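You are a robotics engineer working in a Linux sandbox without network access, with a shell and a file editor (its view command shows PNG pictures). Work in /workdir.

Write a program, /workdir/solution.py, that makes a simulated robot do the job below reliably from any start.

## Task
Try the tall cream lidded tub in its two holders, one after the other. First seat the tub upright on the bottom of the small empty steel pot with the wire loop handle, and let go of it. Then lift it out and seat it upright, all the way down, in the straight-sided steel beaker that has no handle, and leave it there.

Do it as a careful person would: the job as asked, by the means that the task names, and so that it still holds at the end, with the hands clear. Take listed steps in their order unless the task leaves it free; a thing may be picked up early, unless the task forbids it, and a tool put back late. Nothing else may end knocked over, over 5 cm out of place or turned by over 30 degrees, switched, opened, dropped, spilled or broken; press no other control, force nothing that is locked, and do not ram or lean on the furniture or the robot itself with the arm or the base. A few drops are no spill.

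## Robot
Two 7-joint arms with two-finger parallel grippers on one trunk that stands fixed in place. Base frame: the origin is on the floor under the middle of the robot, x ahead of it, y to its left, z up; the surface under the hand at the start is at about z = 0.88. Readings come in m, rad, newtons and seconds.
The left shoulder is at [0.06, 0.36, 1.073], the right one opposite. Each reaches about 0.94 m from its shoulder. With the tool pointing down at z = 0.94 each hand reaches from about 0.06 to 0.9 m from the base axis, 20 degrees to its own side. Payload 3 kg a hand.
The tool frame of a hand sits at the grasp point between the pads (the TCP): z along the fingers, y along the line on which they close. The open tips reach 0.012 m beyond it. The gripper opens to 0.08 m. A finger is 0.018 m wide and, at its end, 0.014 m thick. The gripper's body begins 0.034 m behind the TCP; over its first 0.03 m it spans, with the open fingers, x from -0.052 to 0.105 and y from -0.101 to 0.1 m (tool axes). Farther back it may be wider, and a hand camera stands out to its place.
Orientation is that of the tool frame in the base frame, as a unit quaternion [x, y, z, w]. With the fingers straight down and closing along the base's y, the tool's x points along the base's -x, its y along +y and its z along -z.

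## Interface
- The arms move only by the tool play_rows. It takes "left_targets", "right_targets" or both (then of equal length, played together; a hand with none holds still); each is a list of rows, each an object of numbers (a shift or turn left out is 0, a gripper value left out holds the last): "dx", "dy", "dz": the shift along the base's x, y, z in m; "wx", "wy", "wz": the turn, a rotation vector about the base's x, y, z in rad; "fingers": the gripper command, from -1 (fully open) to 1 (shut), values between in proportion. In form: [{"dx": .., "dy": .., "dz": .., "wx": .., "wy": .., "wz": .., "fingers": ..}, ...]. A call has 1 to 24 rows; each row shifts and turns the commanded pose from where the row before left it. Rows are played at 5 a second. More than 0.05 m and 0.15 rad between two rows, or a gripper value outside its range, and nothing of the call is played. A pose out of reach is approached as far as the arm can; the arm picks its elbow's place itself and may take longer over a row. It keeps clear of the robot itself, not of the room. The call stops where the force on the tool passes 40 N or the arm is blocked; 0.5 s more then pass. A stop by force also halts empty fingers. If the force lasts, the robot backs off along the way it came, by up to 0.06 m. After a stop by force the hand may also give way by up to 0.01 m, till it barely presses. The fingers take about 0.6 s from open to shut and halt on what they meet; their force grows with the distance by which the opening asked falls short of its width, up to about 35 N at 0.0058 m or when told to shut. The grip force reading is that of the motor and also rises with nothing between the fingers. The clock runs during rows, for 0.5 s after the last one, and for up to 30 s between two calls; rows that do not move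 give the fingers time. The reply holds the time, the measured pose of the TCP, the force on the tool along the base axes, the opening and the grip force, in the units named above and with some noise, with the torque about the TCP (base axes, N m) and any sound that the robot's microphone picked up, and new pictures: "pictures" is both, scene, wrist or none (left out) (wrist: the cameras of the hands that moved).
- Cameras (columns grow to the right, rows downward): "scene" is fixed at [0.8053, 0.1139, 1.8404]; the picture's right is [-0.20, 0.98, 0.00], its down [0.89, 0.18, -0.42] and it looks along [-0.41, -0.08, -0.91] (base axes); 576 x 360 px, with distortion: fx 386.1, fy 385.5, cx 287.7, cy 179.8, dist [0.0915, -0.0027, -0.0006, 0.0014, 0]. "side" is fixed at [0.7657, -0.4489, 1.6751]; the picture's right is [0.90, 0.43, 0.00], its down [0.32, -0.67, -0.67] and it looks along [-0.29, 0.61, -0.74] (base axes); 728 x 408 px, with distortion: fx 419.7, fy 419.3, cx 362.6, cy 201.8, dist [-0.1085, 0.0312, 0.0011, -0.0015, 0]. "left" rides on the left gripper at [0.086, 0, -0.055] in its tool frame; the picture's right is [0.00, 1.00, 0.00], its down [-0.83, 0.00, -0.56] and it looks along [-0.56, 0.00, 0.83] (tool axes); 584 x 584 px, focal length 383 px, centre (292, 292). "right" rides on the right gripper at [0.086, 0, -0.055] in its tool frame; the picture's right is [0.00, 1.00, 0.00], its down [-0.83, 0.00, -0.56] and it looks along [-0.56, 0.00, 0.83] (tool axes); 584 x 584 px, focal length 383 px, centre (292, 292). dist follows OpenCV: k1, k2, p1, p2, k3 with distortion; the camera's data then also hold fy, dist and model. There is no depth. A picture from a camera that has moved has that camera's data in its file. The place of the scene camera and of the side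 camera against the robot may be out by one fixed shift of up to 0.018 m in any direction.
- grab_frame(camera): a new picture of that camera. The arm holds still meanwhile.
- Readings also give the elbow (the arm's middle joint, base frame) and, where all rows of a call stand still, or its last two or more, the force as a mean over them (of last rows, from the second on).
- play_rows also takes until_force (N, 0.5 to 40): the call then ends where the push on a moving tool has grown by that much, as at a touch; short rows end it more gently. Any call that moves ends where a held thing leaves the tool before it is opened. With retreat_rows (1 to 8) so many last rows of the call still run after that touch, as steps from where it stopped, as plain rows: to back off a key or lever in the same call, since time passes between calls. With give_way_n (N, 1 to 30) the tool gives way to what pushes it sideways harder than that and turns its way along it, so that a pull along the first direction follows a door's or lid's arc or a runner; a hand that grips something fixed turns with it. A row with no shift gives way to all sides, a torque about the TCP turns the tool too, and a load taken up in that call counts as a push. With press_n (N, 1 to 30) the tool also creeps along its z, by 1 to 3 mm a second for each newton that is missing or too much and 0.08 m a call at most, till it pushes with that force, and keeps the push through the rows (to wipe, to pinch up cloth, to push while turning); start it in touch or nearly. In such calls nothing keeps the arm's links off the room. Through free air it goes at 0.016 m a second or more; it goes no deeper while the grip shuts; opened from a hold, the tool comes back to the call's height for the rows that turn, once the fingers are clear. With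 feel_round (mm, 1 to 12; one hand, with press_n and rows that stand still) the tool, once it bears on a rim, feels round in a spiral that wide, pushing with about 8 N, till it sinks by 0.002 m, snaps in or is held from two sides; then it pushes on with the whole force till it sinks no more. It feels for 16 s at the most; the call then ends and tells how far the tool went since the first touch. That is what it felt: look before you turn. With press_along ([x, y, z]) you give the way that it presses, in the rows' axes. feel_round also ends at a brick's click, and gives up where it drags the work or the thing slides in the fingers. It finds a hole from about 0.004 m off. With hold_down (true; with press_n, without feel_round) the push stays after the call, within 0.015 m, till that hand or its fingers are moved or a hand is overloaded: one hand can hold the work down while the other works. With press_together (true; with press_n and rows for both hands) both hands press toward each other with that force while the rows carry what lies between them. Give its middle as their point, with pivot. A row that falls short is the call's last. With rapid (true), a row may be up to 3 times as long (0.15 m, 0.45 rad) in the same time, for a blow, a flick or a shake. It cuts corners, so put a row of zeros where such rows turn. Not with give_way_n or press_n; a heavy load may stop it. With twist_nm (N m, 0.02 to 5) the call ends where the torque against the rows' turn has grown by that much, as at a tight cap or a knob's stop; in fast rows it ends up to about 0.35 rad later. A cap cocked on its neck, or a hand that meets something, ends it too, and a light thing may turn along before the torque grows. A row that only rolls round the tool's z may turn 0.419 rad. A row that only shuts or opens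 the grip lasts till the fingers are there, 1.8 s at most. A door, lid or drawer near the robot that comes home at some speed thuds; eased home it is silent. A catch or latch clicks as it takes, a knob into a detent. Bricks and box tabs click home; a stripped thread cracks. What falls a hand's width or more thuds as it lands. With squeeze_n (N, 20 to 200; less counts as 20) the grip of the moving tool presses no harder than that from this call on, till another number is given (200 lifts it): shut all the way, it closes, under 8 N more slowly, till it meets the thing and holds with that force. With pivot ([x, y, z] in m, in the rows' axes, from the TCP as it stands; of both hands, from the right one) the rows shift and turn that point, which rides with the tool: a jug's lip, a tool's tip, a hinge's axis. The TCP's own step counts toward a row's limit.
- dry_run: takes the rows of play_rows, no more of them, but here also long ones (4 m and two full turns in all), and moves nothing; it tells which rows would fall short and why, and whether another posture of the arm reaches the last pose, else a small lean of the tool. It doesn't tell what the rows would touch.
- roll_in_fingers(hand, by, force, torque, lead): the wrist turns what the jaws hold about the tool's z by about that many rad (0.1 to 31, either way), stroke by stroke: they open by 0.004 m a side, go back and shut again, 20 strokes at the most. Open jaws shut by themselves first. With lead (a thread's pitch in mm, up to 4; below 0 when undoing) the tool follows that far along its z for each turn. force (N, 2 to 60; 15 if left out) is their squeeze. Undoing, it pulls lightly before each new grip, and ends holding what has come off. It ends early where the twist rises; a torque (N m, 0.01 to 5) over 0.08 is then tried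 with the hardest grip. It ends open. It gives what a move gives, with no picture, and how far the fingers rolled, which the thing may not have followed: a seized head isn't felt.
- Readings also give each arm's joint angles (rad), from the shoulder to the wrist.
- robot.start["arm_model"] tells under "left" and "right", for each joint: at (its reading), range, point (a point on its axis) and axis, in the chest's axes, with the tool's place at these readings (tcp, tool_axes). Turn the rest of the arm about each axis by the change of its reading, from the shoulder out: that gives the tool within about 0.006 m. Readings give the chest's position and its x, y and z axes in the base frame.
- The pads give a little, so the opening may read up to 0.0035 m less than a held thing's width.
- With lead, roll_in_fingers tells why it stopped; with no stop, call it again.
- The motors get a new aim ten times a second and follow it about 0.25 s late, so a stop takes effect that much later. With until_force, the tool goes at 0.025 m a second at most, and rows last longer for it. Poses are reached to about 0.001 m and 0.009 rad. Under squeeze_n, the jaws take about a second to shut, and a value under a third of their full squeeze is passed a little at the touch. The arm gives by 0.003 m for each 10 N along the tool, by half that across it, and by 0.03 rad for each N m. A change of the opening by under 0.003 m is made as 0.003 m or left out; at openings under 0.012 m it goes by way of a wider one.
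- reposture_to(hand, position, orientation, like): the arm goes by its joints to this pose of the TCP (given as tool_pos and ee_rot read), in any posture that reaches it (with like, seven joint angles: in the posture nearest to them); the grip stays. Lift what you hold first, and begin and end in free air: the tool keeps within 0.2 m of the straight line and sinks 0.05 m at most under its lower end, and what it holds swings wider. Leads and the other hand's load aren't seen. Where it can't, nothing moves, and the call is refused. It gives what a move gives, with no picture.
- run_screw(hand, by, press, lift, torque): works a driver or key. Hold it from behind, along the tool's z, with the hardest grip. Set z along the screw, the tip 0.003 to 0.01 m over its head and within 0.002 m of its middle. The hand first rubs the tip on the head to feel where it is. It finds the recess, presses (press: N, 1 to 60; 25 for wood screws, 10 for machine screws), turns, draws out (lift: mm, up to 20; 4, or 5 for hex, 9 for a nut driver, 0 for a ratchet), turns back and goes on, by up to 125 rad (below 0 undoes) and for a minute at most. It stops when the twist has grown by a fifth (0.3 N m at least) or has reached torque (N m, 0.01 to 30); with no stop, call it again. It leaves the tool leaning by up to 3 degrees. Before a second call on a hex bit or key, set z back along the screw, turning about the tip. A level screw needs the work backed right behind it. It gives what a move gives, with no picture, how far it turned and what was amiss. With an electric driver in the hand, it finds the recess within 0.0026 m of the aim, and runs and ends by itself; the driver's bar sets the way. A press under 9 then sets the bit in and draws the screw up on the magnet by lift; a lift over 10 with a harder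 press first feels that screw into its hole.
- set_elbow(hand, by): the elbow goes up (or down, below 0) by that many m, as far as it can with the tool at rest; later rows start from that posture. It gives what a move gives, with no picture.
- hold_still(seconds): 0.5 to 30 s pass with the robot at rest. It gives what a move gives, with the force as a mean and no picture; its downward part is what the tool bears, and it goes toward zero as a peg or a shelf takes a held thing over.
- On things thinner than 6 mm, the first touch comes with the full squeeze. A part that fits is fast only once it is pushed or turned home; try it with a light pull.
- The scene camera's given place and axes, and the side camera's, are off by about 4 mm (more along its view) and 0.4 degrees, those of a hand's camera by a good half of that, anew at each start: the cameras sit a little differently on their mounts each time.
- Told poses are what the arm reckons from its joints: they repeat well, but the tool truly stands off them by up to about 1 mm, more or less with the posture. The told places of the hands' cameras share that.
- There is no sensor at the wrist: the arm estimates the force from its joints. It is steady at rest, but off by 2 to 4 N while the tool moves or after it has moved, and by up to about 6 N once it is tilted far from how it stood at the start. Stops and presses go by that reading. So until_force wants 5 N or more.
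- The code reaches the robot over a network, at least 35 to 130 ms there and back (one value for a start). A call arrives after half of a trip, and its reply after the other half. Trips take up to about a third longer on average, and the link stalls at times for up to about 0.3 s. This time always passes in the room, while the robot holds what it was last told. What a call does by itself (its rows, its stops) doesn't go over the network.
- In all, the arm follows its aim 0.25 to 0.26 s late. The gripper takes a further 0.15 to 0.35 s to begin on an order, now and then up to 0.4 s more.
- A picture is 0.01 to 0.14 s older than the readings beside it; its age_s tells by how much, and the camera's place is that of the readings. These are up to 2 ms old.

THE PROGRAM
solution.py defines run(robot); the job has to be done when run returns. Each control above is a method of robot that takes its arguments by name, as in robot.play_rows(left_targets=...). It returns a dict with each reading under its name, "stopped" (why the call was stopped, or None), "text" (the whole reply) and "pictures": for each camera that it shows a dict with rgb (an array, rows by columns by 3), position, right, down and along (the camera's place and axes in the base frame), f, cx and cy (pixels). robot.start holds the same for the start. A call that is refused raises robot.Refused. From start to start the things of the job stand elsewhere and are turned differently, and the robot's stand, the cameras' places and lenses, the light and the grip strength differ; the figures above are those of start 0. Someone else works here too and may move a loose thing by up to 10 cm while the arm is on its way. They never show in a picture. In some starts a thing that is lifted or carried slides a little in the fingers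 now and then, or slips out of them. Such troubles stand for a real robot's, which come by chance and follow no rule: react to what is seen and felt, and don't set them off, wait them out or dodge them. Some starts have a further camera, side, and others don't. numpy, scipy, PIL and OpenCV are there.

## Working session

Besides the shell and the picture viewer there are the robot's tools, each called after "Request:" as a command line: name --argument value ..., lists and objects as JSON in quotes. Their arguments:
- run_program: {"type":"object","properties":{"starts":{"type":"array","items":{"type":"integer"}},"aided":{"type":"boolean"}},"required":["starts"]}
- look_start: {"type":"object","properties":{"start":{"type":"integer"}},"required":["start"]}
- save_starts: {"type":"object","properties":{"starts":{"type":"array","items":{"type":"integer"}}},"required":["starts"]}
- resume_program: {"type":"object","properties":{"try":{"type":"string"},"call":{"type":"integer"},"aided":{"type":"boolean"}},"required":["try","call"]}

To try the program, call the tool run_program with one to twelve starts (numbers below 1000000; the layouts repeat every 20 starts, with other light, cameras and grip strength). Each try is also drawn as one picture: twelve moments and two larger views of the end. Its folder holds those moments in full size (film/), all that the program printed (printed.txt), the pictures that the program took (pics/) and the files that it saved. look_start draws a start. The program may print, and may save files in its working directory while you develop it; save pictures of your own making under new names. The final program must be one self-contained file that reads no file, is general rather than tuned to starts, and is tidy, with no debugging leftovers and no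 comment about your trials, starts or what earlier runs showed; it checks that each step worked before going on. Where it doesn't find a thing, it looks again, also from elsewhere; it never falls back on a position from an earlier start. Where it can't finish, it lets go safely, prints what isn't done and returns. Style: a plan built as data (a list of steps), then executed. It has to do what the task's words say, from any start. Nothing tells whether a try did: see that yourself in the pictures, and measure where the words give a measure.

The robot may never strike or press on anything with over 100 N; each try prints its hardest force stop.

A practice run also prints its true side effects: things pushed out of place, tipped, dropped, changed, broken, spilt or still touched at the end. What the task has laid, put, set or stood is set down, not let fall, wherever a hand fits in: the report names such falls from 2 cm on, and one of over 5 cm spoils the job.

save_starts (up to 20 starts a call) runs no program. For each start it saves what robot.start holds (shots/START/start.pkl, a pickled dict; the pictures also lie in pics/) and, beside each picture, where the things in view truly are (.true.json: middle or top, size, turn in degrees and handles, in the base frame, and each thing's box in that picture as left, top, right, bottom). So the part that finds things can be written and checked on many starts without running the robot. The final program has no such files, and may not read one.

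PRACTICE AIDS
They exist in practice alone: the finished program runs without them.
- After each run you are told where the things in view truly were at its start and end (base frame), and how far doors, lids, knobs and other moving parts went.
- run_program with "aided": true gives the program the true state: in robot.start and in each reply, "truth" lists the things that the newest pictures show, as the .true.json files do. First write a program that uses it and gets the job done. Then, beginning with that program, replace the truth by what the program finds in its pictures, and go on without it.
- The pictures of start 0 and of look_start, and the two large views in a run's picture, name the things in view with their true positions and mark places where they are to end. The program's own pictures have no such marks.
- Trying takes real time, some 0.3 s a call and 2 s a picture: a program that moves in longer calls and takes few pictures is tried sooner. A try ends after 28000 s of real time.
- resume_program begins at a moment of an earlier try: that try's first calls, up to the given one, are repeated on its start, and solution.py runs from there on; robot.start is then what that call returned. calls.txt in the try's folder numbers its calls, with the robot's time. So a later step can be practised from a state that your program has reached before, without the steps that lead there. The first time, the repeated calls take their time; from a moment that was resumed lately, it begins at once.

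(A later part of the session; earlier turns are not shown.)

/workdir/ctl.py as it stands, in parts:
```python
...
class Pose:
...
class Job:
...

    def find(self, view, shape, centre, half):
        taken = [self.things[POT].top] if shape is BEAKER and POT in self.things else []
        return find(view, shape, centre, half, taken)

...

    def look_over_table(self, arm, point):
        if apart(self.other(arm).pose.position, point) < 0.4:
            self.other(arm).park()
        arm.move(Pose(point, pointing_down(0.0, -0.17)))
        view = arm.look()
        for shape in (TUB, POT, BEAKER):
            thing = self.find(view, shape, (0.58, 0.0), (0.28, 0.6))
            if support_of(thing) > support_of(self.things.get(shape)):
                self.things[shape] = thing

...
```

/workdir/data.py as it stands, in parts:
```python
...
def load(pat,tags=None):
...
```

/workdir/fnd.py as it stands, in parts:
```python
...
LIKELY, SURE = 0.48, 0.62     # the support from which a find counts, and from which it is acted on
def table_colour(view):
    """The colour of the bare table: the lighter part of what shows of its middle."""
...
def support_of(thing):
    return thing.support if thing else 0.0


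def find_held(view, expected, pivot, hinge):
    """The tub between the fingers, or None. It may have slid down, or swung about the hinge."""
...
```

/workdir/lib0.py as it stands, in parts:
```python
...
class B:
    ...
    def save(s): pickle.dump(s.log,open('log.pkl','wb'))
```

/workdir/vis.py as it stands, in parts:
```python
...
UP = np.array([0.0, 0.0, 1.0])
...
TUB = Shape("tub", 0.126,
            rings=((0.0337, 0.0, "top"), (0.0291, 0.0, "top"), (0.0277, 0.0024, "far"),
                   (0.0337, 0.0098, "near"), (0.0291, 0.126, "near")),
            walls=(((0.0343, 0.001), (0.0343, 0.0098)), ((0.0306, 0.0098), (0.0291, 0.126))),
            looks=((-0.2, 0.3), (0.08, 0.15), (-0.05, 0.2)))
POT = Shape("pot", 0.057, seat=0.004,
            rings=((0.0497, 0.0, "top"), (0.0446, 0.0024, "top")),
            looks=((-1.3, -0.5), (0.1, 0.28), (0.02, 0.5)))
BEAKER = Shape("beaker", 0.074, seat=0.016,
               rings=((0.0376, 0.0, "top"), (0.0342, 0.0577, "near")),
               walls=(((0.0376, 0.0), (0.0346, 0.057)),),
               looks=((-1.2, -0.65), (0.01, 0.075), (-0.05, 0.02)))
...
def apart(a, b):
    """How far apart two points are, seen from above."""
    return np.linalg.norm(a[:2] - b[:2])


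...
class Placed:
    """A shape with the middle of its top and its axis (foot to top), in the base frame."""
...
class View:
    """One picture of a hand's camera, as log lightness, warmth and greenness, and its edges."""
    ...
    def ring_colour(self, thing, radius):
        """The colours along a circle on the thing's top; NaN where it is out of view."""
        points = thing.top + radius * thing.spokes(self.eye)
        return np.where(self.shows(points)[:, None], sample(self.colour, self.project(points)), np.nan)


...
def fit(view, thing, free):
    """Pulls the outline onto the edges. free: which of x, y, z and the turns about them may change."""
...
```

Request:
run_program --starts '[204,205,206,208,209,210,211,212,5223,5227,5234,5239]'

```text
start 204: the program ran to its end; ended at 105 s after 70 calls; force stops 0; side effects: none; picture: runs/015_start204/film.png
truly, at the start (base frame, m): tall tub middle [0.538, -0.376, 0.941], turned 166.0 degrees; melting pot top [0.561, 0.16, 0.884], turned -176.0 degrees; steel beaker top [0.573, -0.14, 0.884], turned -115.0 degrees; tall tub lid middle [0.538, -0.376, 1.001], turned 166.0 degrees; dial middle [0.695, -0.45, 0.928], turned to 0.0 degrees (shut 0.0, open 355.0); steel beaker middle [0.573, -0.14, 0.917], turned -115.0 degrees; kitchen timer middle [0.695, -0.45, 0.897], turned -90.0 degrees; melting pot middle [0.517, 0.157, 0.909], turned -176.0 degrees; lamp key middle [0.77, -0.214, 0.94], slid to -0.0 (shut 0.0, open 0.002); dome lamp middle [0.809, -0.221, 0.913], turned 102.0 degrees; clean paper cup middle [0.684, 0.31, 0.916], turned -158.0 degrees; fragrance bottle cap middle [0.812, 0.272, 0.964], turned 100.0 degrees; fragrance bottle cap middle [0.824, 0.244, 0.964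], turned 100.0 degrees; kitchen scale tare button middle [0.679, -0.65, 0.899], slid to -0.0 (shut 0.0, open 0.002); charging lead middle [0.851, -0.335, 0.882]; dye bottle cap middle [0.809, 0.179, 0.932], turned 125.0 degrees
truly, at the end (base frame, m): tall tub middle [0.574, -0.14, 0.957], turned -168.0 degrees; melting pot top [0.561, 0.16, 0.884], turned -176.0 degrees; steel beaker top [0.574, -0.14, 0.884], turned -115.0 degrees
truly, parts that move: dial turns from 0 (shut) to 355 (open) degrees: 0 at the start, 0 to 0 on the way, 0 at the end; lamp key slides from 0 (shut) to 2 (open) mm: -0 at the start, -0 to -0 on the way, -0 at the end; kitchen scale tare button slides from 0 (shut) to 2 (open) mm: -0 at the start, -0 to -0 on the way, -0 at the end
Done: the tub stood in the pot, and now stands in the beaker.
v v | r0.00 t83 t88 cal(2.1,0.9,-0.2) t85 h87/25/1 h85/25/1 h89/25/0 p96 h86/25/1 SIT(97 1.6,0.9) t83 SIT(98 1.7,0.5) | l0.00 t82 t85 cal(0.6,-1.5,1.0) t88 h76/26/0 h83/26/0 h85/26/0 b91 h84/26/0 b81 h78/26/0 SIT(81 0.5,0.2) t87 SIT(84 0.6,-0.1)

start 205: the program ran to its end; ended at 100 s after 67 calls; force stops 0; side effects: none; picture: runs/015_start205/film.png
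truly, at the start (base frame, m): tall tub middle [0.556, -0.316, 0.941], turned 26.0 degrees; melting pot top [0.514, 0.196, 0.884], turned -171.0 degrees; steel beaker top [0.605, 0.06, 0.884], turned 136.0 degrees; tall tub lid middle [0.556, -0.316, 1.001], turned 26.0 degrees; melting pot middle [0.471, 0.189, 0.909], turned -171.0 degrees; steel beaker middle [0.605, 0.06, 0.917], turned 136.0 degrees; clean paper cup middle [0.684, 0.36, 0.916], turned -158.0 degrees; dye bottle cap middle [0.809, 0.229, 0.932], turned 125.0 degrees; fragrance bottle cap middle [0.812, 0.322, 0.964], turned 100.0 degrees; fragrance bottle cap middle [0.824, 0.293, 0.964], turned 100.0 degrees; dye bottle cap middle [0.814, 0.264, 0.932], turned 56.0 degrees; dial middle [0.695, -0.4, 0.928], turned to 0.0 degrees (shut 0.0, open 355.0); dye bottle middle [0.809, 0.229, 0.91], turned 125.0 degrees; dye bottle cap middle [0.837, 0.23, 0.932], turned 91.0 degrees; dye bottle cap middle [0.837, 0.252, 0.932], turned 128.0 degrees; flower glass middle [0.827, 0.173, 0.913], turned 101.0 degrees
truly, at the end (base frame, m): tall tub middle [0.605, 0.06, 0.957], turned 63.0 degrees; melting pot top [0.514, 0.196, 0.884], turned -171.0 degrees
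truly, parts that move: dial turns from 0 (shut) to 355 (open) degrees: 0 at the start, 0 to 0 on the way, 0 at the end; lamp key slides from 0 (shut) to 2 (open) mm: -0 at the start, -0 to -0 on the way, -0 at the end; kitchen scale tare button slides from 0 (shut) to 2 (open) mm: -0 at the start, -0 to -0 on the way, -0 at the end
Done: the tub stood in the pot, and now stands in the beaker.
v v | r0.00 t89 t97 cal(-0.3,2.6,-4.1) t96 h86/25/0 h87/25/0 h88/26/0 p97 h86/26/0 SIT(83 0.7,0.7) t92 SIT(99 1.6,0.1) | l0.00 t83 t72 cal(-1.3,-0.3,-0.6) t94 h85/24/0 h86/24/1 h87/24/0 b77 h87/24/0 SIT(84 0.6,0.5) t89 SIT(86 0.4,0.1)

start 206: the program ran to its end; ended at 134 s after 92 calls; force stops 0; side effects: none; picture: runs/015_start206/film.png
truly, at the start (base frame, m): tall tub middle [0.662, -0.289, 0.941], turned 94.0 degrees; melting pot top [0.553, 0.21, 0.884], turned 143.0 degrees; steel beaker top [0.566, 0.002, 0.884], turned -123.0 degrees; tall tub lid middle [0.662, -0.289, 1.001], turned 94.0 degrees; melting pot middle [0.518, 0.237, 0.909], turned 143.0 degrees; steel beaker middle [0.566, 0.002, 0.917], turned -123.0 degrees; dial middle [0.745, -0.4, 0.928], turned to 0.0 degrees (shut 0.0, open 355.0); clean paper cup middle [0.734, 0.36, 0.916], turned -158.0 degrees; lamp key middle [0.82, -0.165, 0.94], slid to -0.0 (shut 0.0, open 0.002); kitchen timer middle [0.745, -0.4, 0.897], turned -90.0 degrees; dye bottle cap middle [0.859, 0.229, 0.932], turned 125.0 degrees; fragrance bottle cap middle [0.862, 0.322, 0.964], turned 100.0 degrees; fragrance bottle cap middle [0.874, 0.293, 0.964], turned 100.0 degrees; dye bottle cap middle [0.864, 0.264, 0.932], turned 56.0 degrees; dome lamp middle [0.859, -0.171, 0.913], turned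 102.0 degrees; dye bottle middle [0.859, 0.229, 0.91], turned 125.0 degrees
truly, at the end (base frame, m): tall tub middle [0.566, 0.003, 0.957], turned 119.0 degrees; melting pot top [0.553, 0.21, 0.884], turned 143.0 degrees; steel beaker top [0.566, 0.003, 0.884], turned -123.0 degrees
truly, parts that move: dial turns from 0 (shut) to 355 (open) degrees: 0 at the start, 0 to 0 on the way, 0 at the end; lamp key slides from 0 (shut) to 2 (open) mm: -0 at the start, -0 to -0 on the way, -0 at the end; kitchen scale tare button slides from 0 (shut) to 2 (open) mm: -0 at the start, -0 to -0 on the way, -0 at the end
Done: the tub stood in the pot, and now stands in the beaker.
v v | r0.00 t86 t95 cal(1.3,0.8,-4.1) t94 h85/25/0 h83/25/0 h83/26/0 SPOT[ 0.6  -0.09] h86/26/0 | l0.00 t90 t95 cal(-1.7,-1.2,-0.2) t94 h91/25/0 h90/25/0 h87/25/0 p94 h86/26/0 p96 h88/26/0 SIT(81 0.6,0.8) t92 SIT(99 1.4,0.4) | l0.00 t94 h83/25/0 h88/26/0 h89/26/0 b86 h86/25/0 SIT(83 0.6,1.1) t89 SIT(87 0.1,0.7)

start 208: the program ran to its end; ended at 99 s after 73 calls; force stops 0; side effects: none; picture: runs/015_start208/film.png
truly, at the start (base frame, m): tall tub middle [0.576, -0.242, 0.941], turned 46.0 degrees; melting pot top [0.634, 0.08, 0.884], turned 36.0 degrees; steel beaker top [0.56, -0.089, 0.884], turned -167.0 degrees; tall tub lid middle [0.576, -0.242, 1.001], turned 46.0 degrees; melting pot middle [0.669, 0.106, 0.909], turned 36.0 degrees; dial middle [0.745, -0.45, 0.928], turned to 0.0 degrees (shut 0.0, open 355.0); steel beaker middle [0.56, -0.089, 0.917], turned -167.0 degrees; clean paper cup middle [0.734, 0.31, 0.916], turned -158.0 degrees; kitchen timer middle [0.745, -0.45, 0.897], turned -90.0 degrees
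truly, at the end (base frame, m): tall tub middle [0.56, -0.09, 0.957], turned 55.0 degrees; melting pot top [0.634, 0.08, 0.884], turned 36.0 degrees; steel beaker top [0.56, -0.089, 0.884], turned -167.0 degrees
truly, parts that move: dial turns from 0 (shut) to 355 (open) degrees: 0 at the start, 0 to 0 on the way, 0 at the end; lamp key slides from 0 (shut) to 2 (open) mm: -0 at the start, -0 to -0 on the way, -0 at the end
Done: the tub stood in the pot, and now stands in the beaker.
v v | r0.00 t93 t97 cal(1.2,2.2,-2.4) t95 h88/25/0 h86/25/1 h87/26/0 p93 h87/26/0 p93 h88/26/0 SIT(96 1.1,0.8) t90 SIT(97 0.9,-0.1) | l0.00 t79 t82 cal(0.6,3.1,1.4) t88 h85/25/1 h88/26/0 h92/25/0 b90 h91/25/0 b80 h87/26/0 SIT(82 0.2,0.5) t88 SIT(86 0.7,0.4)

start 209: the program ran to its end; ended at 100 s after 74 calls; force stops 0; side effects: none; picture: runs/015_start209/film.png
truly, at the start (base frame, m): tall tub middle [0.524, -0.225, 0.941], turned 42.0 degrees; melting pot top [0.516, 0.217, 0.884], turned -33.0 degrees; steel beaker top [0.467, 0.02, 0.884], turned 154.0 degrees; tall tub lid middle [0.524, -0.225, 1.001], turned 42.0 degrees; melting pot middle [0.553, 0.193, 0.909], turned -33.0 degrees; dial middle [0.745, -0.4, 0.928], turned to 0.0 degrees (shut 0.0, open 355.0); steel beaker middle [0.467, 0.02, 0.917], turned 154.0 degrees; lamp key middle [0.82, -0.165, 0.94], slid to -0.0 (shut 0.0, open 0.002); clean paper cup middle [0.734, 0.36, 0.916], turned -158.0 degrees; kitchen timer middle [0.745, -0.4, 0.897], turned -90.0 degrees; fragrance bottle cap middle [0.862, 0.322, 0.964], turned 100.0 degrees; fragrance bottle cap middle [0.874, 0.293, 0.964], turned 100.0 degrees; dye bottle cap middle [0.859, 0.229, 0.932], turned 125.0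 degrees; dye bottle cap middle [0.864, 0.264, 0.932], turned 56.0 degrees
truly, at the end (base frame, m): tall tub middle [0.467, 0.02, 0.957], turned 57.0 degrees; melting pot top [0.516, 0.217, 0.884], turned -33.0 degrees
truly, parts that move: dial turns from 0 (shut) to 355 (open) degrees: 0 at the start, 0 to 0 on the way, 0 at the end; lamp key slides from 0 (shut) to 2 (open) mm: -0 at the start, -0 to -0 on the way, -0 at the end; kitchen scale tare button slides from 0 (shut) to 2 (open) mm: -0 at the start, -0 to -0 on the way, -0 at the end
Done: the tub stood in the pot, and now stands in the beaker.
v v | r0.00 t85 t92 cal(-0.1,-0.9,-2.3) t91 h80/25/0 h79/16/1 h79/16/1 p90 h79/16/0 p88 h76/17/0 SIT(97 0.4,0.4) t83 SIT(97 1.3,0.0) | l0.00 t84 t88 cal(-1.3,-1.3,0.9) t94 h84/26/0 h87/25/0 h90/25/0 b87 h89/26/0 b85 h87/26/0 SIT(86 0.3,0.9) t89 SIT(85 0.0,0.4)

start 210: the program ran to its end; ended at 89 s after 66 calls; force stops 0; side effects: none; picture: runs/015_start210/film.png
truly, at the start (base frame, m): tall tub middle [0.658, -0.302, 0.941], turned 52.0 degrees; melting pot top [0.426, 0.242, 0.884], turned -83.0 degrees; steel beaker top [0.61, -0.148, 0.884], turned -25.0 degrees; tall tub lid middle [0.658, -0.302, 1.001], turned 52.0 degrees; steel beaker middle [0.61, -0.148, 0.917], turned -25.0 degrees; fragrance bottle cap middle [0.824, 0.293, 0.964], turned 100.0 degrees; fragrance bottle cap middle [0.812, 0.322, 0.964], turned 100.0 degrees; dye bottle cap middle [0.809, 0.229, 0.932], turned 125.0 degrees; clean paper cup middle [0.684, 0.36, 0.916], turned -158.0 degrees; dial middle [0.695, -0.4, 0.928], turned to 0.0 degrees (shut 0.0, open 355.0); dye bottle cap middle [0.814, 0.264, 0.932], turned 56.0 degrees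; dye bottle cap middle [0.837, 0.23, 0.932], turned 91.0 degrees; dye bottle cap middle [0.837, 0.252, 0.932], turned 128.0 degrees; melting pot middle [0.431, 0.198, 0.909], turned -83.0 degrees; lamp key middle [0.77, -0.165, 0.94], slid to -0.0 (shut 0.0, open 0.002); dye bottle middle [0.809, 0.229, 0.91], turned 125.0 degrees
truly, at the end (base frame, m): tall tub middle [0.609, -0.148, 0.957], turned 68.0 degrees; melting pot top [0.426, 0.242, 0.884], turned -83.0 degrees; steel beaker top [0.609, -0.148, 0.884], turned -25.0 degrees; fan blades middle [0.396, 0.924, 1.1], turned to 0.0 degrees (shut 0.0, open 360.0)
truly, parts that move: dial turns from 0 (shut) to 355 (open) degrees: 0 at the start, 0 to 0 on the way, 0 at the end; lamp key slides from 0 (shut) to 2 (open) mm: -0 at the start, -0 to -0 on the way, -0 at the end; fan blades turns from 0 (shut) to 360 (open) degrees: 0 at the start, 0 to 0 on the way, 0 at the end; kitchen scale tare button slides from 0 (shut) to 2 (open) mm: -0 at the start, -0 to -0 on the way, -0 at the end
Done: the tub stood in the pot, and now stands in the beaker.
v v | r0.00 t90 t97 cal(1.9,0.1,-4.2) t96 h89/25/0 h90/26/0 h89/26/0 p89 h89/26/0 p86 h86/26/0 SIT(91 0.8,0.5) t89 SIT(95 1.1,0.0) | r0.00 t92 h88/25/0 h88/26/1 h87/26/0 b81 h84/26/0 b78 h82/26/0 SIT(83 0.0,1.0) t85 SIT(86 0.1,0.4)

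start 211: the program ran to its end; ended at 96 s after 67 calls; force stops 0; side effects: none; picture: runs/015_start211/film.png
truly, at the start (base frame, m): tall tub middle [0.39, -0.057, 0.941], turned 15.0 degrees; melting pot top [0.377, 0.184, 0.884], turned 90.0 degrees; steel beaker top [0.54, 0.197, 0.884], turned -149.0 degrees; lamp key middle [0.72, -0.165, 0.94], slid to -0.0 (shut 0.0, open 0.002); tall tub lid middle [0.39, -0.057, 1.001], turned 15.0 degrees; chopstick middle [0.822, -0.017, 0.975], turned 150.0 degrees; cut wick end middle [0.795, -0.008, 0.957], turned 102.0 degrees; cut wick end middle [0.815, -0.03, 0.957], turned 97.0 degrees; dome lamp middle [0.759, -0.171, 0.913], turned 102.0 degrees; cut wick end middle [0.796, 0.002, 0.957], turned 116.0 degrees; melting pot middle [0.377, 0.228, 0.909], turned 90.0 degrees; steel beaker middle [0.54, 0.197, 0.917], turned -149.0 degrees; cut wick end middle [0.801, 0.005, 0.957], turned 131.0 degrees; chopstick middle [0.832, -0.008, 0.974], turned 152.0 degrees; used wick tab middle [0.79, 0.023, 0.958], turned 90.0 degrees; used wick tab middle [0.807, 0.01, 0.958], turned 90.0 degrees
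truly, at the end (base frame, m): tall tub middle [0.54, 0.197, 0.957], turned 48.0 degrees; melting pot top [0.377, 0.184, 0.884], turned 90.0 degrees; fan blades middle [0.346, 0.924, 1.1], turned to 0.0 degrees (shut 0.0, open 360.0)
truly, parts that move: lamp key slides from 0 (shut) to 2 (open) mm: -0 at the start, -0 to -0 on the way, -0 at the end; dial turns from 0 (shut) to 355 (open) degrees: 0 at the start, 0 to 0 on the way, 0 at the end; fan blades turns from 0 (shut) to 360 (open) degrees: 0 at the start, 0 to 0 on the way, 0 at the end
Done: the tub stood in the pot, and now stands in the beaker.
v v | l0.00 t83 t96 cal(0.5,-0.5,-0.1) t94 h92/26/0 h91/27/1 h86/27/0 p91 h86/27/0 p90 h86/27/0 SIT(94 1.0,0.4) t96 SIT(91 0.3,0.1) | l0.00 t95 h86/25/0 h84/25/0 h87/25/0 b93 h86/25/0 b82 h81/25/0 SIT(87 0.3,0.2) t83 SIT(84 0.3,0.3)

start 212: the program ran to its end; ended at 98 s after 67 calls; force stops 0; side effects: none; picture: runs/015_start212/film.png
truly, at the start (base frame, m): tall tub middle [0.448, -0.009, 0.941], turned -105.0 degrees; melting pot top [0.44, 0.314, 0.884], turned 59.0 degrees; steel beaker top [0.584, -0.089, 0.884], turned -138.0 degrees; tall tub lid middle [0.448, -0.009, 1.001], turned -105.0 degrees; clean paper cup middle [0.684, 0.36, 0.916], turned -158.0 degrees; fragrance bottle cap middle [0.812, 0.322, 0.964], turned 100.0 degrees; fragrance bottle cap middle [0.824, 0.294, 0.964], turned 100.0 degrees; melting pot middle [0.462, 0.352, 0.909], turned 59.0 degrees; steel beaker middle [0.584, -0.089, 0.917], turned -138.0 degrees; fragrance bottle middle [0.812, 0.322, 0.926], turned 100.0 degrees; candle wick middle [0.797, 0.36, 0.916], turned 90.0 degrees; candle wick middle [0.796, 0.388, 0.916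], turned 90.0 degrees; dye bottle cap middle [0.814, 0.264, 0.932], turned 56.0 degrees; candle wick middle [0.798, 0.374, 0.916], turned 90.0 degrees; candle wick middle [0.799, 0.346, 0.916], turned 90.0 degrees; dye bottle cap middle [0.809, 0.229, 0.932], turned 125.0 degrees
truly, at the end (base frame, m): tall tub middle [0.584, -0.089, 0.957], turned -102.0 degrees; melting pot top [0.44, 0.314, 0.884], turned 59.0 degrees; fan blades middle [0.396, 0.924, 1.1], turned to 0.0 degrees (shut 0.0, open 360.0); melting pot middle [0.462, 0.352, 0.909], turned 59.0 degrees
truly, parts that move: lamp key slides from 0 (shut) to 2 (open) mm: -0 at the start, -0 to -0 on the way, -0 at the end; fan blades turns from 0 (shut) to 360 (open) degrees: 0 at the start, 0 to 0 on the way, 0 at the end
Done: the tub stood in the pot, and now stands in the beaker.
v v | l0.00 t87 t92 cal(2.7,-0.7,-1.1) t94 h88/25/0 h87/25/0 h86/25/0 p95 h86/25/0 p96 h83/26/0 SIT(92 0.9,0.6) t90 SIT(98 0.4,0.2) | l0.00 t90 h81/25/0 h85/24/0 h89/24/0 b64 h89/25/0 b76 h82/25/0 SIT(82 0.3,0.4) t88 SIT(84 0.6,0.5)

start 5223: the program ran to its end; ended at 131 s after 97 calls; force stops 0; side effects: none; picture: runs/015_start5223/film.png
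truly, at the start (base frame, m): tall tub middle [0.677, -0.255, 0.941], turned -137.0 degrees; melting pot top [0.635, 0.177, 0.884], turned 156.0 degrees; steel beaker top [0.503, -0.056, 0.884], turned 139.0 degrees; melting pot middle [0.595, 0.195, 0.909], turned 156.0 degrees; tall tub lid middle [0.677, -0.255, 1.001], turned -137.0 degrees; clean paper cup middle [0.734, 0.41, 0.916], turned -158.0 degrees; fragrance bottle cap middle [0.874, 0.343, 0.964], turned 100.0 degrees; fragrance bottle cap middle [0.862, 0.372, 0.964], turned 100.0 degrees; dye bottle cap middle [0.859, 0.279, 0.932], turned 125.0 degrees; dye bottle cap middle [0.864, 0.314, 0.932], turned 56.0 degrees; dye bottle cap middle [0.887, 0.28, 0.932], turned 91.0 degrees; dye bottle middle [0.859, 0.279, 0.91], turned 125.0 degrees; dye bottle cap middle [0.887, 0.302, 0.932], turned 128.0 degrees; dye bottle middle [0.864, 0.314, 0.91], turned 56.0 degrees; flower glass middle [0.877, 0.223, 0.913], turned 101.0 degrees; fragrance bottle middle [0.874, 0.343, 0.926], turned 100.0 degrees
truly, at the end (base frame, m): tall tub middle [0.504, -0.056, 0.957], turned -117.0 degrees; melting pot top [0.635, 0.177, 0.884], turned 156.0 degrees; steel beaker top [0.504, -0.056, 0.884], turned 139.0 degrees
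truly, parts that move: dial turns from 0 (shut) to 355 (open) degrees: 0 at the start, 0 to 0 on the way, 0 at the end; lamp key slides from 0 (shut) to 2 (open) mm: -0 at the start, -0 to -0 on the way, -0 at the end; kitchen scale tare button slides from 0 (shut) to 2 (open) mm: -0 at the start, -0 to -0 on the way, -0 at the end
Done: the tub stood in the pot, and now stands in the beaker.
v v | r0.00 t89 t97 cal(-1.3,1.0,0.6) t94 h90/25/0 h83/17/0 h81/16/0 SPOT[0.54  0.038] h88/16/0 | l0.00 t86 t91 cal(3.0,0.1,-1.4) t90 h87/26/0 h76/16/1 h84/16/0 p98 h78/16/0 p98 h78/16/0 SIT(82 1.1,0.4) t83 SIT(97 2.1,0.2) | l0.00 t86 h79/25/1 h83/26/0 h85/25/0 b84 h86/25/0 b87 h78/25/0 SIT(82 0.3,0.5) t86 SIT(86 0.7,0.7)

start 5227: the program ran to its end; ended at 173 s after 120 calls; force stops 0; side effects: none; picture: runs/015_start5227/film.png
truly, at the start (base frame, m): tall tub middle [0.538, -0.296, 0.941], turned -113.0 degrees; melting pot top [0.746, 0.118, 0.884], turned 111.0 degrees; steel beaker top [0.658, -0.146, 0.884], turned 107.0 degrees; tall tub lid middle [0.538, -0.296, 1.001], turned -113.0 degrees; steel beaker middle [0.658, -0.146, 0.917], turned 107.0 degrees; melting pot middle [0.73, 0.159, 0.909], turned 111.0 degrees; clean paper cup middle [0.734, 0.36, 0.916], turned -158.0 degrees; dial middle [0.745, -0.4, 0.928], turned to 0.0 degrees (shut 0.0, open 355.0); dye bottle cap middle [0.859, 0.229, 0.932], turned 125.0 degrees; fragrance bottle cap middle [0.874, 0.294, 0.964], turned 100.0 degrees; fragrance bottle cap middle [0.862, 0.322, 0.964], turned 100.0 degrees; kitchen timer middle [0.745, -0.4, 0.897], turned -90.0 degrees; lamp key middle [0.82, -0.164, 0.94], slid to -0.0 (shut 0.0, open 0.002); dye bottle cap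 middle [0.864, 0.264, 0.932], turned 56.0 degrees
truly, at the end (base frame, m): tall tub middle [0.658, -0.145, 0.957], turned -104.0 degrees; melting pot top [0.746, 0.118, 0.884], turned 111.0 degrees; steel beaker top [0.658, -0.146, 0.884], turned 107.0 degrees; fan blades middle [0.446, 0.924, 1.1], turned to 0.0 degrees (shut 0.0, open 360.0)
truly, parts that move: dial turns from 0 (shut) to 355 (open) degrees: 0 at the start, 0 to 0 on the way, 0 at the end; lamp key slides from 0 (shut) to 2 (open) mm: -0 at the start, -0 to -0 on the way, -0 at the end; fan blades turns from 0 (shut) to 360 (open) degrees: 0 at the start, 0 to 0 on the way, 0 at the end; kitchen scale tare button slides from 0 (shut) to 2 (open) mm: -0 at the start, -0 to -0 on the way, -0 at the end
Done: the tub stood in the pot, and now stands in the beaker.
v v | r0.00 t86 t96 cal(1.3,-1.1,0.0) t93 h85/25/0 h83/26/0 h83/26/0 SPOT[0.536 0.002] h87/26/0 | l0.00 t92 t93 cal(-2.6,-0.5,2.9) t94 h91/26/0 h85/15/1 h80/15/0 p95 h80/16/0 p96 h77/16/0 SIT(80 1.7,0.8) t86 SIT(98 0.8,0.3) | l0.00 t88 h86/25/0 h89/25/0 h90/25/0 SPOT[ 0.536 -0.002] h89/25/0 | r0.00 t94 h85/26/0 h81/16/0 h77/16/0 b85 h76/16/0 b77 h73/16/1 SIT(78 0.7,0.9) t81 SIT(82 0.8,0.5)

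start 5234: the program ran to its end; ended at 179 s after 120 calls; force stops 0; side effects: none; picture: runs/015_start5234/film.png
truly, at the start (base frame, m): tall tub middle [0.534, -0.219, 0.941], turned 74.0 degrees; melting pot top [0.478, 0.36, 0.884], turned 118.0 degrees; steel beaker top [0.654, -0.138, 0.884], turned -92.0 degrees; tall tub lid middle [0.534, -0.219, 1.001], turned 74.0 degrees; melting pot middle [0.457, 0.399, 0.909], turned 118.0 degrees; clean paper cup middle [0.684, 0.36, 0.916], turned -158.0 degrees; fragrance bottle cap middle [0.812, 0.322, 0.964], turned 100.0 degrees; fragrance bottle cap middle [0.824, 0.294, 0.964], turned 100.0 degrees; dye bottle cap middle [0.809, 0.229, 0.932], turned 125.0 degrees; dye bottle cap middle [0.814, 0.264, 0.932], turned 56.0 degrees; dye bottle middle [0.809, 0.229, 0.91], turned 125.0 degrees; fragrance bottle middle [0.812, 0.322, 0.926], turned 100.0 degrees; steel beaker middle [0.654, -0.138, 0.917], turned -92.0 degrees; dye bottle middle [0.814, 0.264, 0.91], turned 56.0 degrees; dye bottle cap middle [0.837, 0.252, 0.932], turned 128.0 degrees; dye bottle cap middle [0.837, 0.231, 0.932], turned 91.0 degrees
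truly, at the end (base frame, m): tall tub middle [0.655, -0.138, 0.957], turned 77.0 degrees; melting pot top [0.478, 0.36, 0.884], turned 118.0 degrees; steel beaker top [0.655, -0.138, 0.884], turned -92.0 degrees; melting pot middle [0.457, 0.399, 0.909], turned 118.0 degrees
truly, parts that move: dial turns from 0 (shut) to 355 (open) degrees: 0 at the start, 0 to 0 on the way, 0 at the end; lamp key slides from 0 (shut) to 2 (open) mm: -0 at the start, -0 to -0 on the way, -0 at the end
Done: the tub stood in the pot, and now stands in the beaker.
v v | r0.00 t92 t96 cal(3.7,1.1,-5.7) t93 h83/25/0 h83/25/0 h86/15/0 SPOT[0.53 0.  ] h89/15/0 | l0.00 t91 t95 cal(-0.4,0.9,-2.4) t95 h88/26/0 h87/26/0 h84/26/0 p97 h84/26/0 p97 h80/26/0 SIT(85 0.7,0.9) t91 SIT(96 0.5,0.1) | l0.00 t94 h79/25/1 h84/25/0 h82/24/0 SPOT[ 0.536 -0.004] h86/24/0 | r0.00 t96 h88/26/0 h83/15/1 h81/15/0 b95 h82/15/0 b80 h81/15/0 SIT(81 0.2,0.5) t80 SIT(82 0.1,0.8)

start 5239: the program ran to its end; ended at 138 s after 96 calls; force stops 0; side effects: none; picture: runs/015_start5239/film.png
truly, at the start (base frame, m): tall tub middle [0.548, -0.232, 0.941], turned 45.0 degrees; melting pot top [0.606, 0.431, 0.884], turned 169.0 degrees; steel beaker top [0.691, 0.0, 0.884], turned -93.0 degrees; tall tub lid middle [0.548, -0.232, 1.001], turned 45.0 degrees; steel beaker middle [0.691, 0.0, 0.917], turned -93.0 degrees; lamp key middle [0.82, -0.115, 0.94], slid to -0.0 (shut 0.0, open 0.002); melting pot middle [0.563, 0.439, 0.909], turned 169.0 degrees; dial middle [0.745, -0.35, 0.928], turned to 0.0 degrees (shut 0.0, open 355.0); clean paper cup middle [0.734, 0.41, 0.916], turned -158.0 degrees; dome lamp middle [0.859, -0.121, 0.913], turned 102.0 degrees; kitchen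 timer middle [0.745, -0.35, 0.897], turned -90.0 degrees
truly, at the end (base frame, m): tall tub middle [0.691, 0.0, 0.957], turned 75.0 degrees; melting pot top [0.606, 0.431, 0.884], turned 169.0 degrees; steel beaker top [0.691, 0.0, 0.884], turned -93.0 degrees
truly, parts that move: lamp key slides from 0 (shut) to 2 (open) mm: -0 at the start, -0 to -0 on the way, -0 at the end; dial turns from 0 (shut) to 355 (open) degrees: 0 at the start, 0 to 0 on the way, 0 at the end; kitchen scale tare button slides from 0 (shut) to 2 (open) mm: -0 at the start, -0 to -0 on the way, -0 at the end
Done: the tub stood in the pot, and now stands in the beaker.
v v | r0.00 t93 t98 cal(2.9,-1.0,-6.9) t95 h88/25/0 h87/26/0 h86/26/1 SPOT[0.534 0.   ] h89/26/0 | l0.00 t93 t96 cal(1.5,-3.7,-1.4) t97 h90/26/0 h90/26/0 h84/26/0 p96 h85/26/0 p97 h81/26/0 SIT(87 0.6,0.4) t91 SIT(99 0.1,0.1) | l0.00 t91 h80/26/0 h85/26/0 h88/26/0 b83 h88/26/0 b77 h84/26/0 SIT(81 0.4,0.9) t85 SIT(84 0.2,0.7)
```

```bash
cd /workdir && cat > slips.py <<'E'
import pickle,glob,sys,numpy as np
for d in sorted(sum((glob.glob(f'runs/{p}_start*') for p in sys.argv[1:]),[])):
    try: L=pickle.load(open(d+'/log.pkl','rb'))
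    except Exception as e: continue
    out=[];first=None
    for e in L:
        side=list(e['pictures'])[0]; r=e['read']
        if e['tag'].startswith('pick_up') and first is None: first=np.round(r[side+'_tool_pos'][:2],3)
        if e['tag'].startswith('look_past'): out.append('%.1f/%d'%(1e3*r[side+'_width'],r[side+'_gripper_force']))
    calls=open(d+'/calls.txt').read().count('\n')
    print(d[-9:],first,' '.join(out))
E
python slips.py 014 015
```

```text
_start200 [0.717 0.027] 61.0/29 61.0/28 61.0/28 61.0/28 61.2/28 61.2/29 61.2/28 61.0/29
_start201 [ 0.694 -0.312] 61.6/31 61.6/30 61.6/31 61.6/30 61.2/31 61.2/31 61.2/30 61.2/31
_start202 [ 0.482 -0.154] 61.4/40 61.4/40 61.4/41 61.4/40 61.4/40 61.4/40 61.4/41 61.4/41
_start203 [ 0.678 -0.253] 60.2/33 60.7/32 60.7/32 61.2/33 61.2/32 61.2/33 61.0/33 61.0/32 61.0/33 61.0/32 61.0/32
_start207 [ 0.538 -0.297] 60.8/37 60.8/37 60.8/37 61.6/38 61.6/38 61.6/37 61.6/38 61.6/38 61.6/37 61.6/37 60.8/38 60.8/38 60.8/37 60.8/38
_start213 [ 0.62  -0.178] 60.4/27 60.4/26 60.4/26 61.3/26 61.3/26 61.3/27 61.6/27 61.6/26 61.6/27 61.6/27
_start214 [ 0.534 -0.219] 60.4/32 60.4/33 60.4/31 61.6/32 61.6/31 61.6/32 61.2/31 61.2/31 61.2/32 61.2/31 60.4/32 60.4/31 60.4/32 60.4/31
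_start215 [ 0.481 -0.091] 61.1/24 61.1/24 61.1/24 61.1/25 61.1/25 61.1/25 61.1/24 61.1/24
_start216 [ 0.443 -0.031] 61.4/24 61.6/25 61.6/25 61.6/25 61.2/25 61.2/24 61.2/25 61.2/24
_start217 [ 0.522 -0.295] 60.8/31 60.8/30 60.8/31 60.8/30 60.8/31 60.8/31 60.8/30 60.8/30
_start218 [ 0.419 -0.23 ] 61.4/25 61.4/26 61.4/25 61.4/26 61.4/26 61.4/25 61.4/25 61.4/26
_start219 [ 0.548 -0.232] 60.8/23 60.8/23 60.8/24 61.1/23 61.1/23 61.1/23 61.1/23 61.1/23 61.1/24 61.1/23 61.1/24
_start204 [ 0.539 -0.374] 60.5/31 60.5/32 60.5/31 60.3/32 60.3/32 60.3/31 60.3/32
_start205 [ 0.557 -0.314] 61.6/30 61.6/31 61.6/30 61.6/30 61.6/31 61.6/31
_start206 [ 0.663 -0.288] 61.4/25 61.4/25 61.4/25 61.4/26 61.4/25 61.4/25 61.4/26 61.4/25 61.4/26 61.4/26
_start208 [ 0.576 -0.243] 60.3/41 60.3/41 60.3/41 60.3/40 60.9/41 60.9/41 60.9/40 60.9/41
_start209 [ 0.523 -0.225] 61.6/26 61.6/25 61.6/26 61.6/25 61.2/26 61.2/26 61.2/26 60.8/25
_start210 [ 0.657 -0.301] 61.4/26 61.4/26 61.4/27 61.4/27 61.4/26 61.4/26 61.4/27 61.4/27
_start211 [ 0.389 -0.057] 61.3/25 61.3/26 61.3/26 61.3/25 61.5/26 61.5/25 61.5/25 61.5/25
_start212 [ 0.448 -0.008] 61.2/41 61.2/40 61.2/40 61.2/40 61.2/40 61.2/41 61.2/41 61.2/40
start5223 [ 0.676 -0.256] 60.6/35 60.6/36 60.6/36 61.2/36 61.2/35 61.2/35 61.2/36 61.1/36 61.1/36 61.1/36 61.1/35
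start5227 [ 0.538 -0.296] 60.9/38 60.9/37 60.5/37 61.6/38 61.6/38 61.6/37 61.6/38 61.2/38 61.2/38 61.2/38 60.5/38 60.5/38 60.5/37 60.5/38
start5234 [ 0.534 -0.221] 60.4/38 60.7/38 60.7/38 61.4/39 61.4/38 61.4/39 61.4/38 61.4/39 61.4/39 61.4/39 60.7/38 60.7/38 60.7/38 60.7/38
start5239 [ 0.549 -0.232] 60.7/39 60.7/39 60.7/39 60.8/40 60.8/40 60.8/40 60.8/40 60.8/40 60.8/39 60.8/40 60.8/39
```

```bash
cd /workdir && cat > marg.py <<'E'
import pickle,glob,sys,numpy as np
from ctl import *
import fnd
from multiprocessing import Pool
def one(d):
    L=pickle.load(open(d+'/log.pkl','rb')); out=[]
    for i,e in enumerate(L):
        if e['tag']!='look_past_load<line_up': continue
        side=list(e['pictures'])[0]; r=e['read']
        pose=Pose(np.array(r[side+'_tool_pos']),Rot.from_quat(r[side+'_ee_rot']))
        v=View(e['pictures'][side],pose.turn.apply(e['shift']))
        tub=find_held(v,Placed(TUB,pose.position+0.025*UP,UP),pose.position,pose.turn.apply([0,1,0]))
        v.blocker=tub
        nlet=sum(x['tag'].startswith('let_go') for x in L[:i])
        sh=BEAKER if nlet else POT
        t=find(v,sh,pose.position,(0.13,0.13))
        if t is None: out.append((0,d[-9:],i,sh.name,None)); continue
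        raw=fit(v,t,range(3)).support
        radius=sh.radius
        face = np.vstack([v.ring_colour(t, part * radius) for part in (0.65, 0.75, 0.85)])
        rim = np.array([v.ring_colour(t, radius + off)[:, 0] for off in np.linspace(-0.006, 0.003, 10)])
        shine = rim[1:-1].max(0) - np.maximum(rim[0], rim[-1])
        looks = np.append((np.nanmedian(face, axis=0) - table_colour(v))[:2], np.nanmedian(shine))
        out.append((round(t.support,2),d[-9:],i,sh.name,round(raw,2),looks.round(3),round(np.isfinite(shine).mean(),2),round(1e3*apart(t.top,tub.foot),1)))
    return out
if __name__=='__main__':
    ds=sorted(sum((glob.glob(f'runs/{p}_start*') for p in sys.argv[1:]),[]))
    R=sum(Pool(4).map(one,ds),[])
    R.sort(key=lambda r:r[0])
    for r in R[:12]: print(r)
    for n in('pot','beaker'):
        a=np.array([r[6] for r in R if r[3]==n and r[4]]); print(n,len(a),'visible share',a.min(),a.max())
E
nproc; time python marg.py 014 015
```

```text
2
(np.float64(0.65), '_start212', 14, 'beaker', np.float64(0.9), array([-0.167,  0.007, -0.007], dtype=float32), np.float64(0.46), np.float64(7.1))
(np.float64(0.72), '_start201', 16, 'beaker', np.float64(0.91), array([-0.265,  0.011,  0.004], dtype=float32), np.float64(0.38), np.float64(8.6))
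(np.float64(0.72), '_start218', 14, 'beaker', np.float64(0.92), array([-0.258,  0.013, -0.002], dtype=float32), np.float64(0.46), np.float64(6.6))
(np.float64(0.76), '_start205', 15, 'beaker', np.float64(0.96), array([-0.271,  0.007, -0.009], dtype=float32), np.float64(0.5), np.float64(0.3))
(np.float64(0.76), 'start5239', 22, 'beaker', np.float64(0.93), array([-0.33 ,  0.024, -0.005], dtype=float32), np.float64(0.51), np.float64(0.8))
(np.float64(0.77), '_start207', 27, 'beaker', np.float64(0.9), array([-0.385,  0.019, -0.009], dtype=float32), np.float64(0.51), np.float64(0.8))
(np.float64(0.77), '_start216', 15, 'beaker', np.float64(0.95), array([-0.289,  0.017, -0.007], dtype=float32), np.float64(0.5), np.float64(1.0))
(np.float64(0.77), '_start212', 15, 'beaker', np.float64(0.9), array([-0.375,  0.012, -0.008], dtype=float32), np.float64(0.51), np.float64(0.1))
(np.float64(0.77), 'start5227', 27, 'beaker', np.float64(0.91), array([-0.363,  0.013, -0.012], dtype=float32), np.float64(0.51), np.float64(0.3))
(np.float64(0.78), '_start219', 22, 'beaker', np.float64(0.94), array([-0.344,  0.028, -0.011], dtype=float32), np.float64(0.5), np.float64(0.8))
(np.float64(0.78), '_start210', 15, 'beaker', np.float64(0.91), array([-0.406,  0.023, -0.01 ], dtype=float32), np.float64(0.5), np.float64(0.7))
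(np.float64(0.8), '_start203', 21, 'beaker', np.float64(0.91), array([-0.426,  0.016,  0.002], dtype=float32), np.float64(0.46), np.float64(4.3))
pot 45 visible share 0.61 0.67
beaker 46 visible share 0.38 0.58
real	0m47.707s
user	1m32.066s
sys	0m0.755s
```

```bash
cd /workdir && python - <<'E'
s=open('ctl.py').read()
old=s[s.index('    def find(self, view, shape, centre, half):'):s.index('    def look_over_table')]
new='''    def look_for(self, view, shape, centre, half):
        taken = [self.things[POT].top] if shape is BEAKER and POT in self.things else []
        return find(view, shape, centre, half, taken)

    def sight(self, view, shape):
        """Finds the thing afresh near where it was. Returns it, or None.

        Where it has stayed in place, what was seen of it before still counts.
        """
        before = self.things[shape]
        thing = self.look_for(view, shape, before.top, (0.13, 0.13))
        if thing and apart(thing.top, before.top) < 0.015:
            thing.support = max(thing.support, before.support)
        if support_of(thing) < SURE:
            return None
        self.things[shape] = thing
        return thing

'''
s=s.replace(old,new).replace('thing = self.find(view, shape, (0.58','thing = self.look_for(view, shape, (0.58')
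open('ctl.py','w').write(s)
E
grep -n "self.find\|look_for" ctl.py; ls runs | head -60 | tr '\n' ' '; echo; ls runs/013_start27 runs/013_start27/pics | head -50; cat runs/013_start27/printed.txt
```

```text
204:    def look_for(self, view, shape, centre, half):
214:        thing = self.look_for(view, shape, before.top, (0.13, 0.13))
228:            thing = self.look_for(view, shape, (0.58, 0.0), (0.28, 0.6))
002_start2 003_start2 004_start2 005_start2 006_start0 006_start1 006_start3 006_start4 006_start5 006_start7 007_start10 007_start11 007_start12 007_start13 007_start14 007_start15 007_start16 007_start17 007_start19 007_start6 007_start8 007_start9 009_start0 009_start13 009_start7 010_start0 011_start101 011_start102 011_start103 011_start104 011_start105 011_start106 011_start107 011_start108 011_start109 011_start110 011_start111 011_start112 012_start22 012_start23 012_start25 012_start26 012_start27 012_start29 013_start22 013_start27 013_start31 013_start36 014_start200 014_start201 014_start202 014_start203 014_start207 014_start213 014_start214 014_start215 014_start216 014_start217 014_start218 014_start219 
runs/013_start27:
calls.txt
film
film.png
log.pkl
pics
printed.txt
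solution.py

runs/013_start27/pics:
000_left.json
000_left.png
000_right.json
000_right.png
000_scene.json
000_scene.png
000_side.json
000_side.png
003_left.json
003_left.png
007_right.json
007_right.png
012_left.json
012_left.png
017_right.json
017_right.png
022_right.json
022_right.png
026_right.json
026_right.png
029_right.json
029_right.png
034_right.json
034_right.png
046_left.json
046_left.png
049_right.json
049_right.png
054_left.json
054_left.png
059_right.json
059_right.png
063_left.json
063_left.png
067_right.json
067_right.png
071_left.json
071_left.png
076_right.json
076_right.png
FAULT (27, [('slack', '', (-0.57, 1))])
Could not have the tub within one arm's reach of the pot: the tub has slipped out of the fingers.
Could not find the tub and the pot: no standing tub is to be seen.
Could not find the tub and the pot: no standing tub is to be seen.
Not done: find the tub and the pot; have the tub within one arm's reach of the pot; take the tub; seat the tub on the bottom of the pot; let go of the tub in the pot; find the tub and the beaker; have the tub within one arm's reach of the beaker; take the tub again; seat the tub all the way down in the beaker; let go of the tub in the beaker; move the hand clear.
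v v v v | r0.00 t92 t96 cal(-0.5,1.6,-5.2) t95 h83/25/0 SLACK(0.0627) v v v v v v v v v v v v v v v v
```

```bash
cd /workdir && python - <<'E'
from PIL import Image
import pickle
ims=[Image.open(f'runs/013_start27/pics/{n}.png') for n in('046_left','049_right')]+[]
W=Image.new('RGB',(1168,584))
for i,m in enumerate(ims): W.paste(m,(584*i,0))
W.save('dbg/lying1.png')
L=pickle.load(open('runs/013_start27/log.pkl','rb'))
print([t for t in L[-1]['truth'] if 'tub' in t['name']])
import json
print(json.dumps(pickle.load(open('shots/0/start.pkl','rb'))['arm_model'],default=lambda a:list(a))[:1800])
E
```

```text
[{'name': 'tall tub', 'centre': [0.487, -0.164, 0.912], 'size': [0.062, 0.062, 0.122], 'yaw': -157.0, 'tilt': 87, 'foot_top_z': [0.866, 0.958]}, {'name': 'tall tub lid', 'centre': [0.465, -0.108, 0.915], 'size': [0.07, 0.07, 0.01], 'yaw': -157.0, 'tilt': 87, 'foot_top_z': [0.866, 0.964]}]
{"left": {"at": [0.08674, -0.25115, 0.0459, 1.82352, 0.01117, 1.56923, 0.1316], "range": [[-2.86234, 2.86234], [-1.72788, 1.72788], [-2.86234, 2.86234], [0.10472, 3.03687], [-2.86234, 2.86234], [-0.57596, 3.12414], [-3.64774, 2.07694]], "point": [[0.06, 0.36, 0.0], [0.06, 0.36, 0.0], [-0.0183, 0.3668, 0.3061], [0.0609, 0.3561, 0.3266], [0.4417, 0.305, 0.4084], [0.4417, 0.305, 0.4084], [0.5289, 0.2935, 0.3013]], "axis": [[0.0, 0.0, -1.0], [0.0866, 0.9962, 0.0], [0.2476, -0.0215, -0.9686], [0.1308, 0.9914, 0.0114], [-0.9914, 0.1307, 0.0018], [0.1307, 0.9914, 0.0002], [0.0002, -0.0002, 1.0]], "slides": [false, false, false, false, false, false, false], "tcp": [0.5289, 0.2935, 0.2013], "tool_axes": [[-1.0, -0.0005, 0.0002], [-0.0005, 1.0, 0.0002], [-0.0002, 0.0002, -1.0]]}, "right": {"at": [0.11537, -0.30072, 0.15237, 2.04046, 0.04625, 1.39679, 0.25237], "range": [[-2.86234, 2.86234], [-1.72788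, 1.72788], [-2.86234, 2.86234], [0.10472, 3.03687], [-2.86234, 2.86234], [-0.57596, 3.12414], [-3.64774, 2.07694]], "point": [[0.06, -0.36, 0.0], [0.06, -0.36, 0.0], [-0.033, -0.3708, 0.3018], [0.0429, -0.3494, 0.326], [0.4219, -0.2474, 0.3414], [0.4219, -0.2474, 0.3414], [0.5073, -0.2253, 0.2346]], "axis": [[0.0, 0.0, 1.0], [-0.1151, 0.9933, 0.0], [-0.2943, -0.0341, 0.9551], [-0.2577, 0.9652, -0.0449], [0.9538, 0.2467, -0.1712], [-0.2503, 0.9682, 0.0007], [0.0017, 0.0012, -1.0]], "slides": [false, false, false, false, false, false, false], "tcp": [0.5075, -0.2252, 0.1346], "tool_axes": [[-1.0, -0.0006, -0.0017], [-0.0006, 1.0, 0.0011], [0.0017, 0.0012, -1.0]]}}
```

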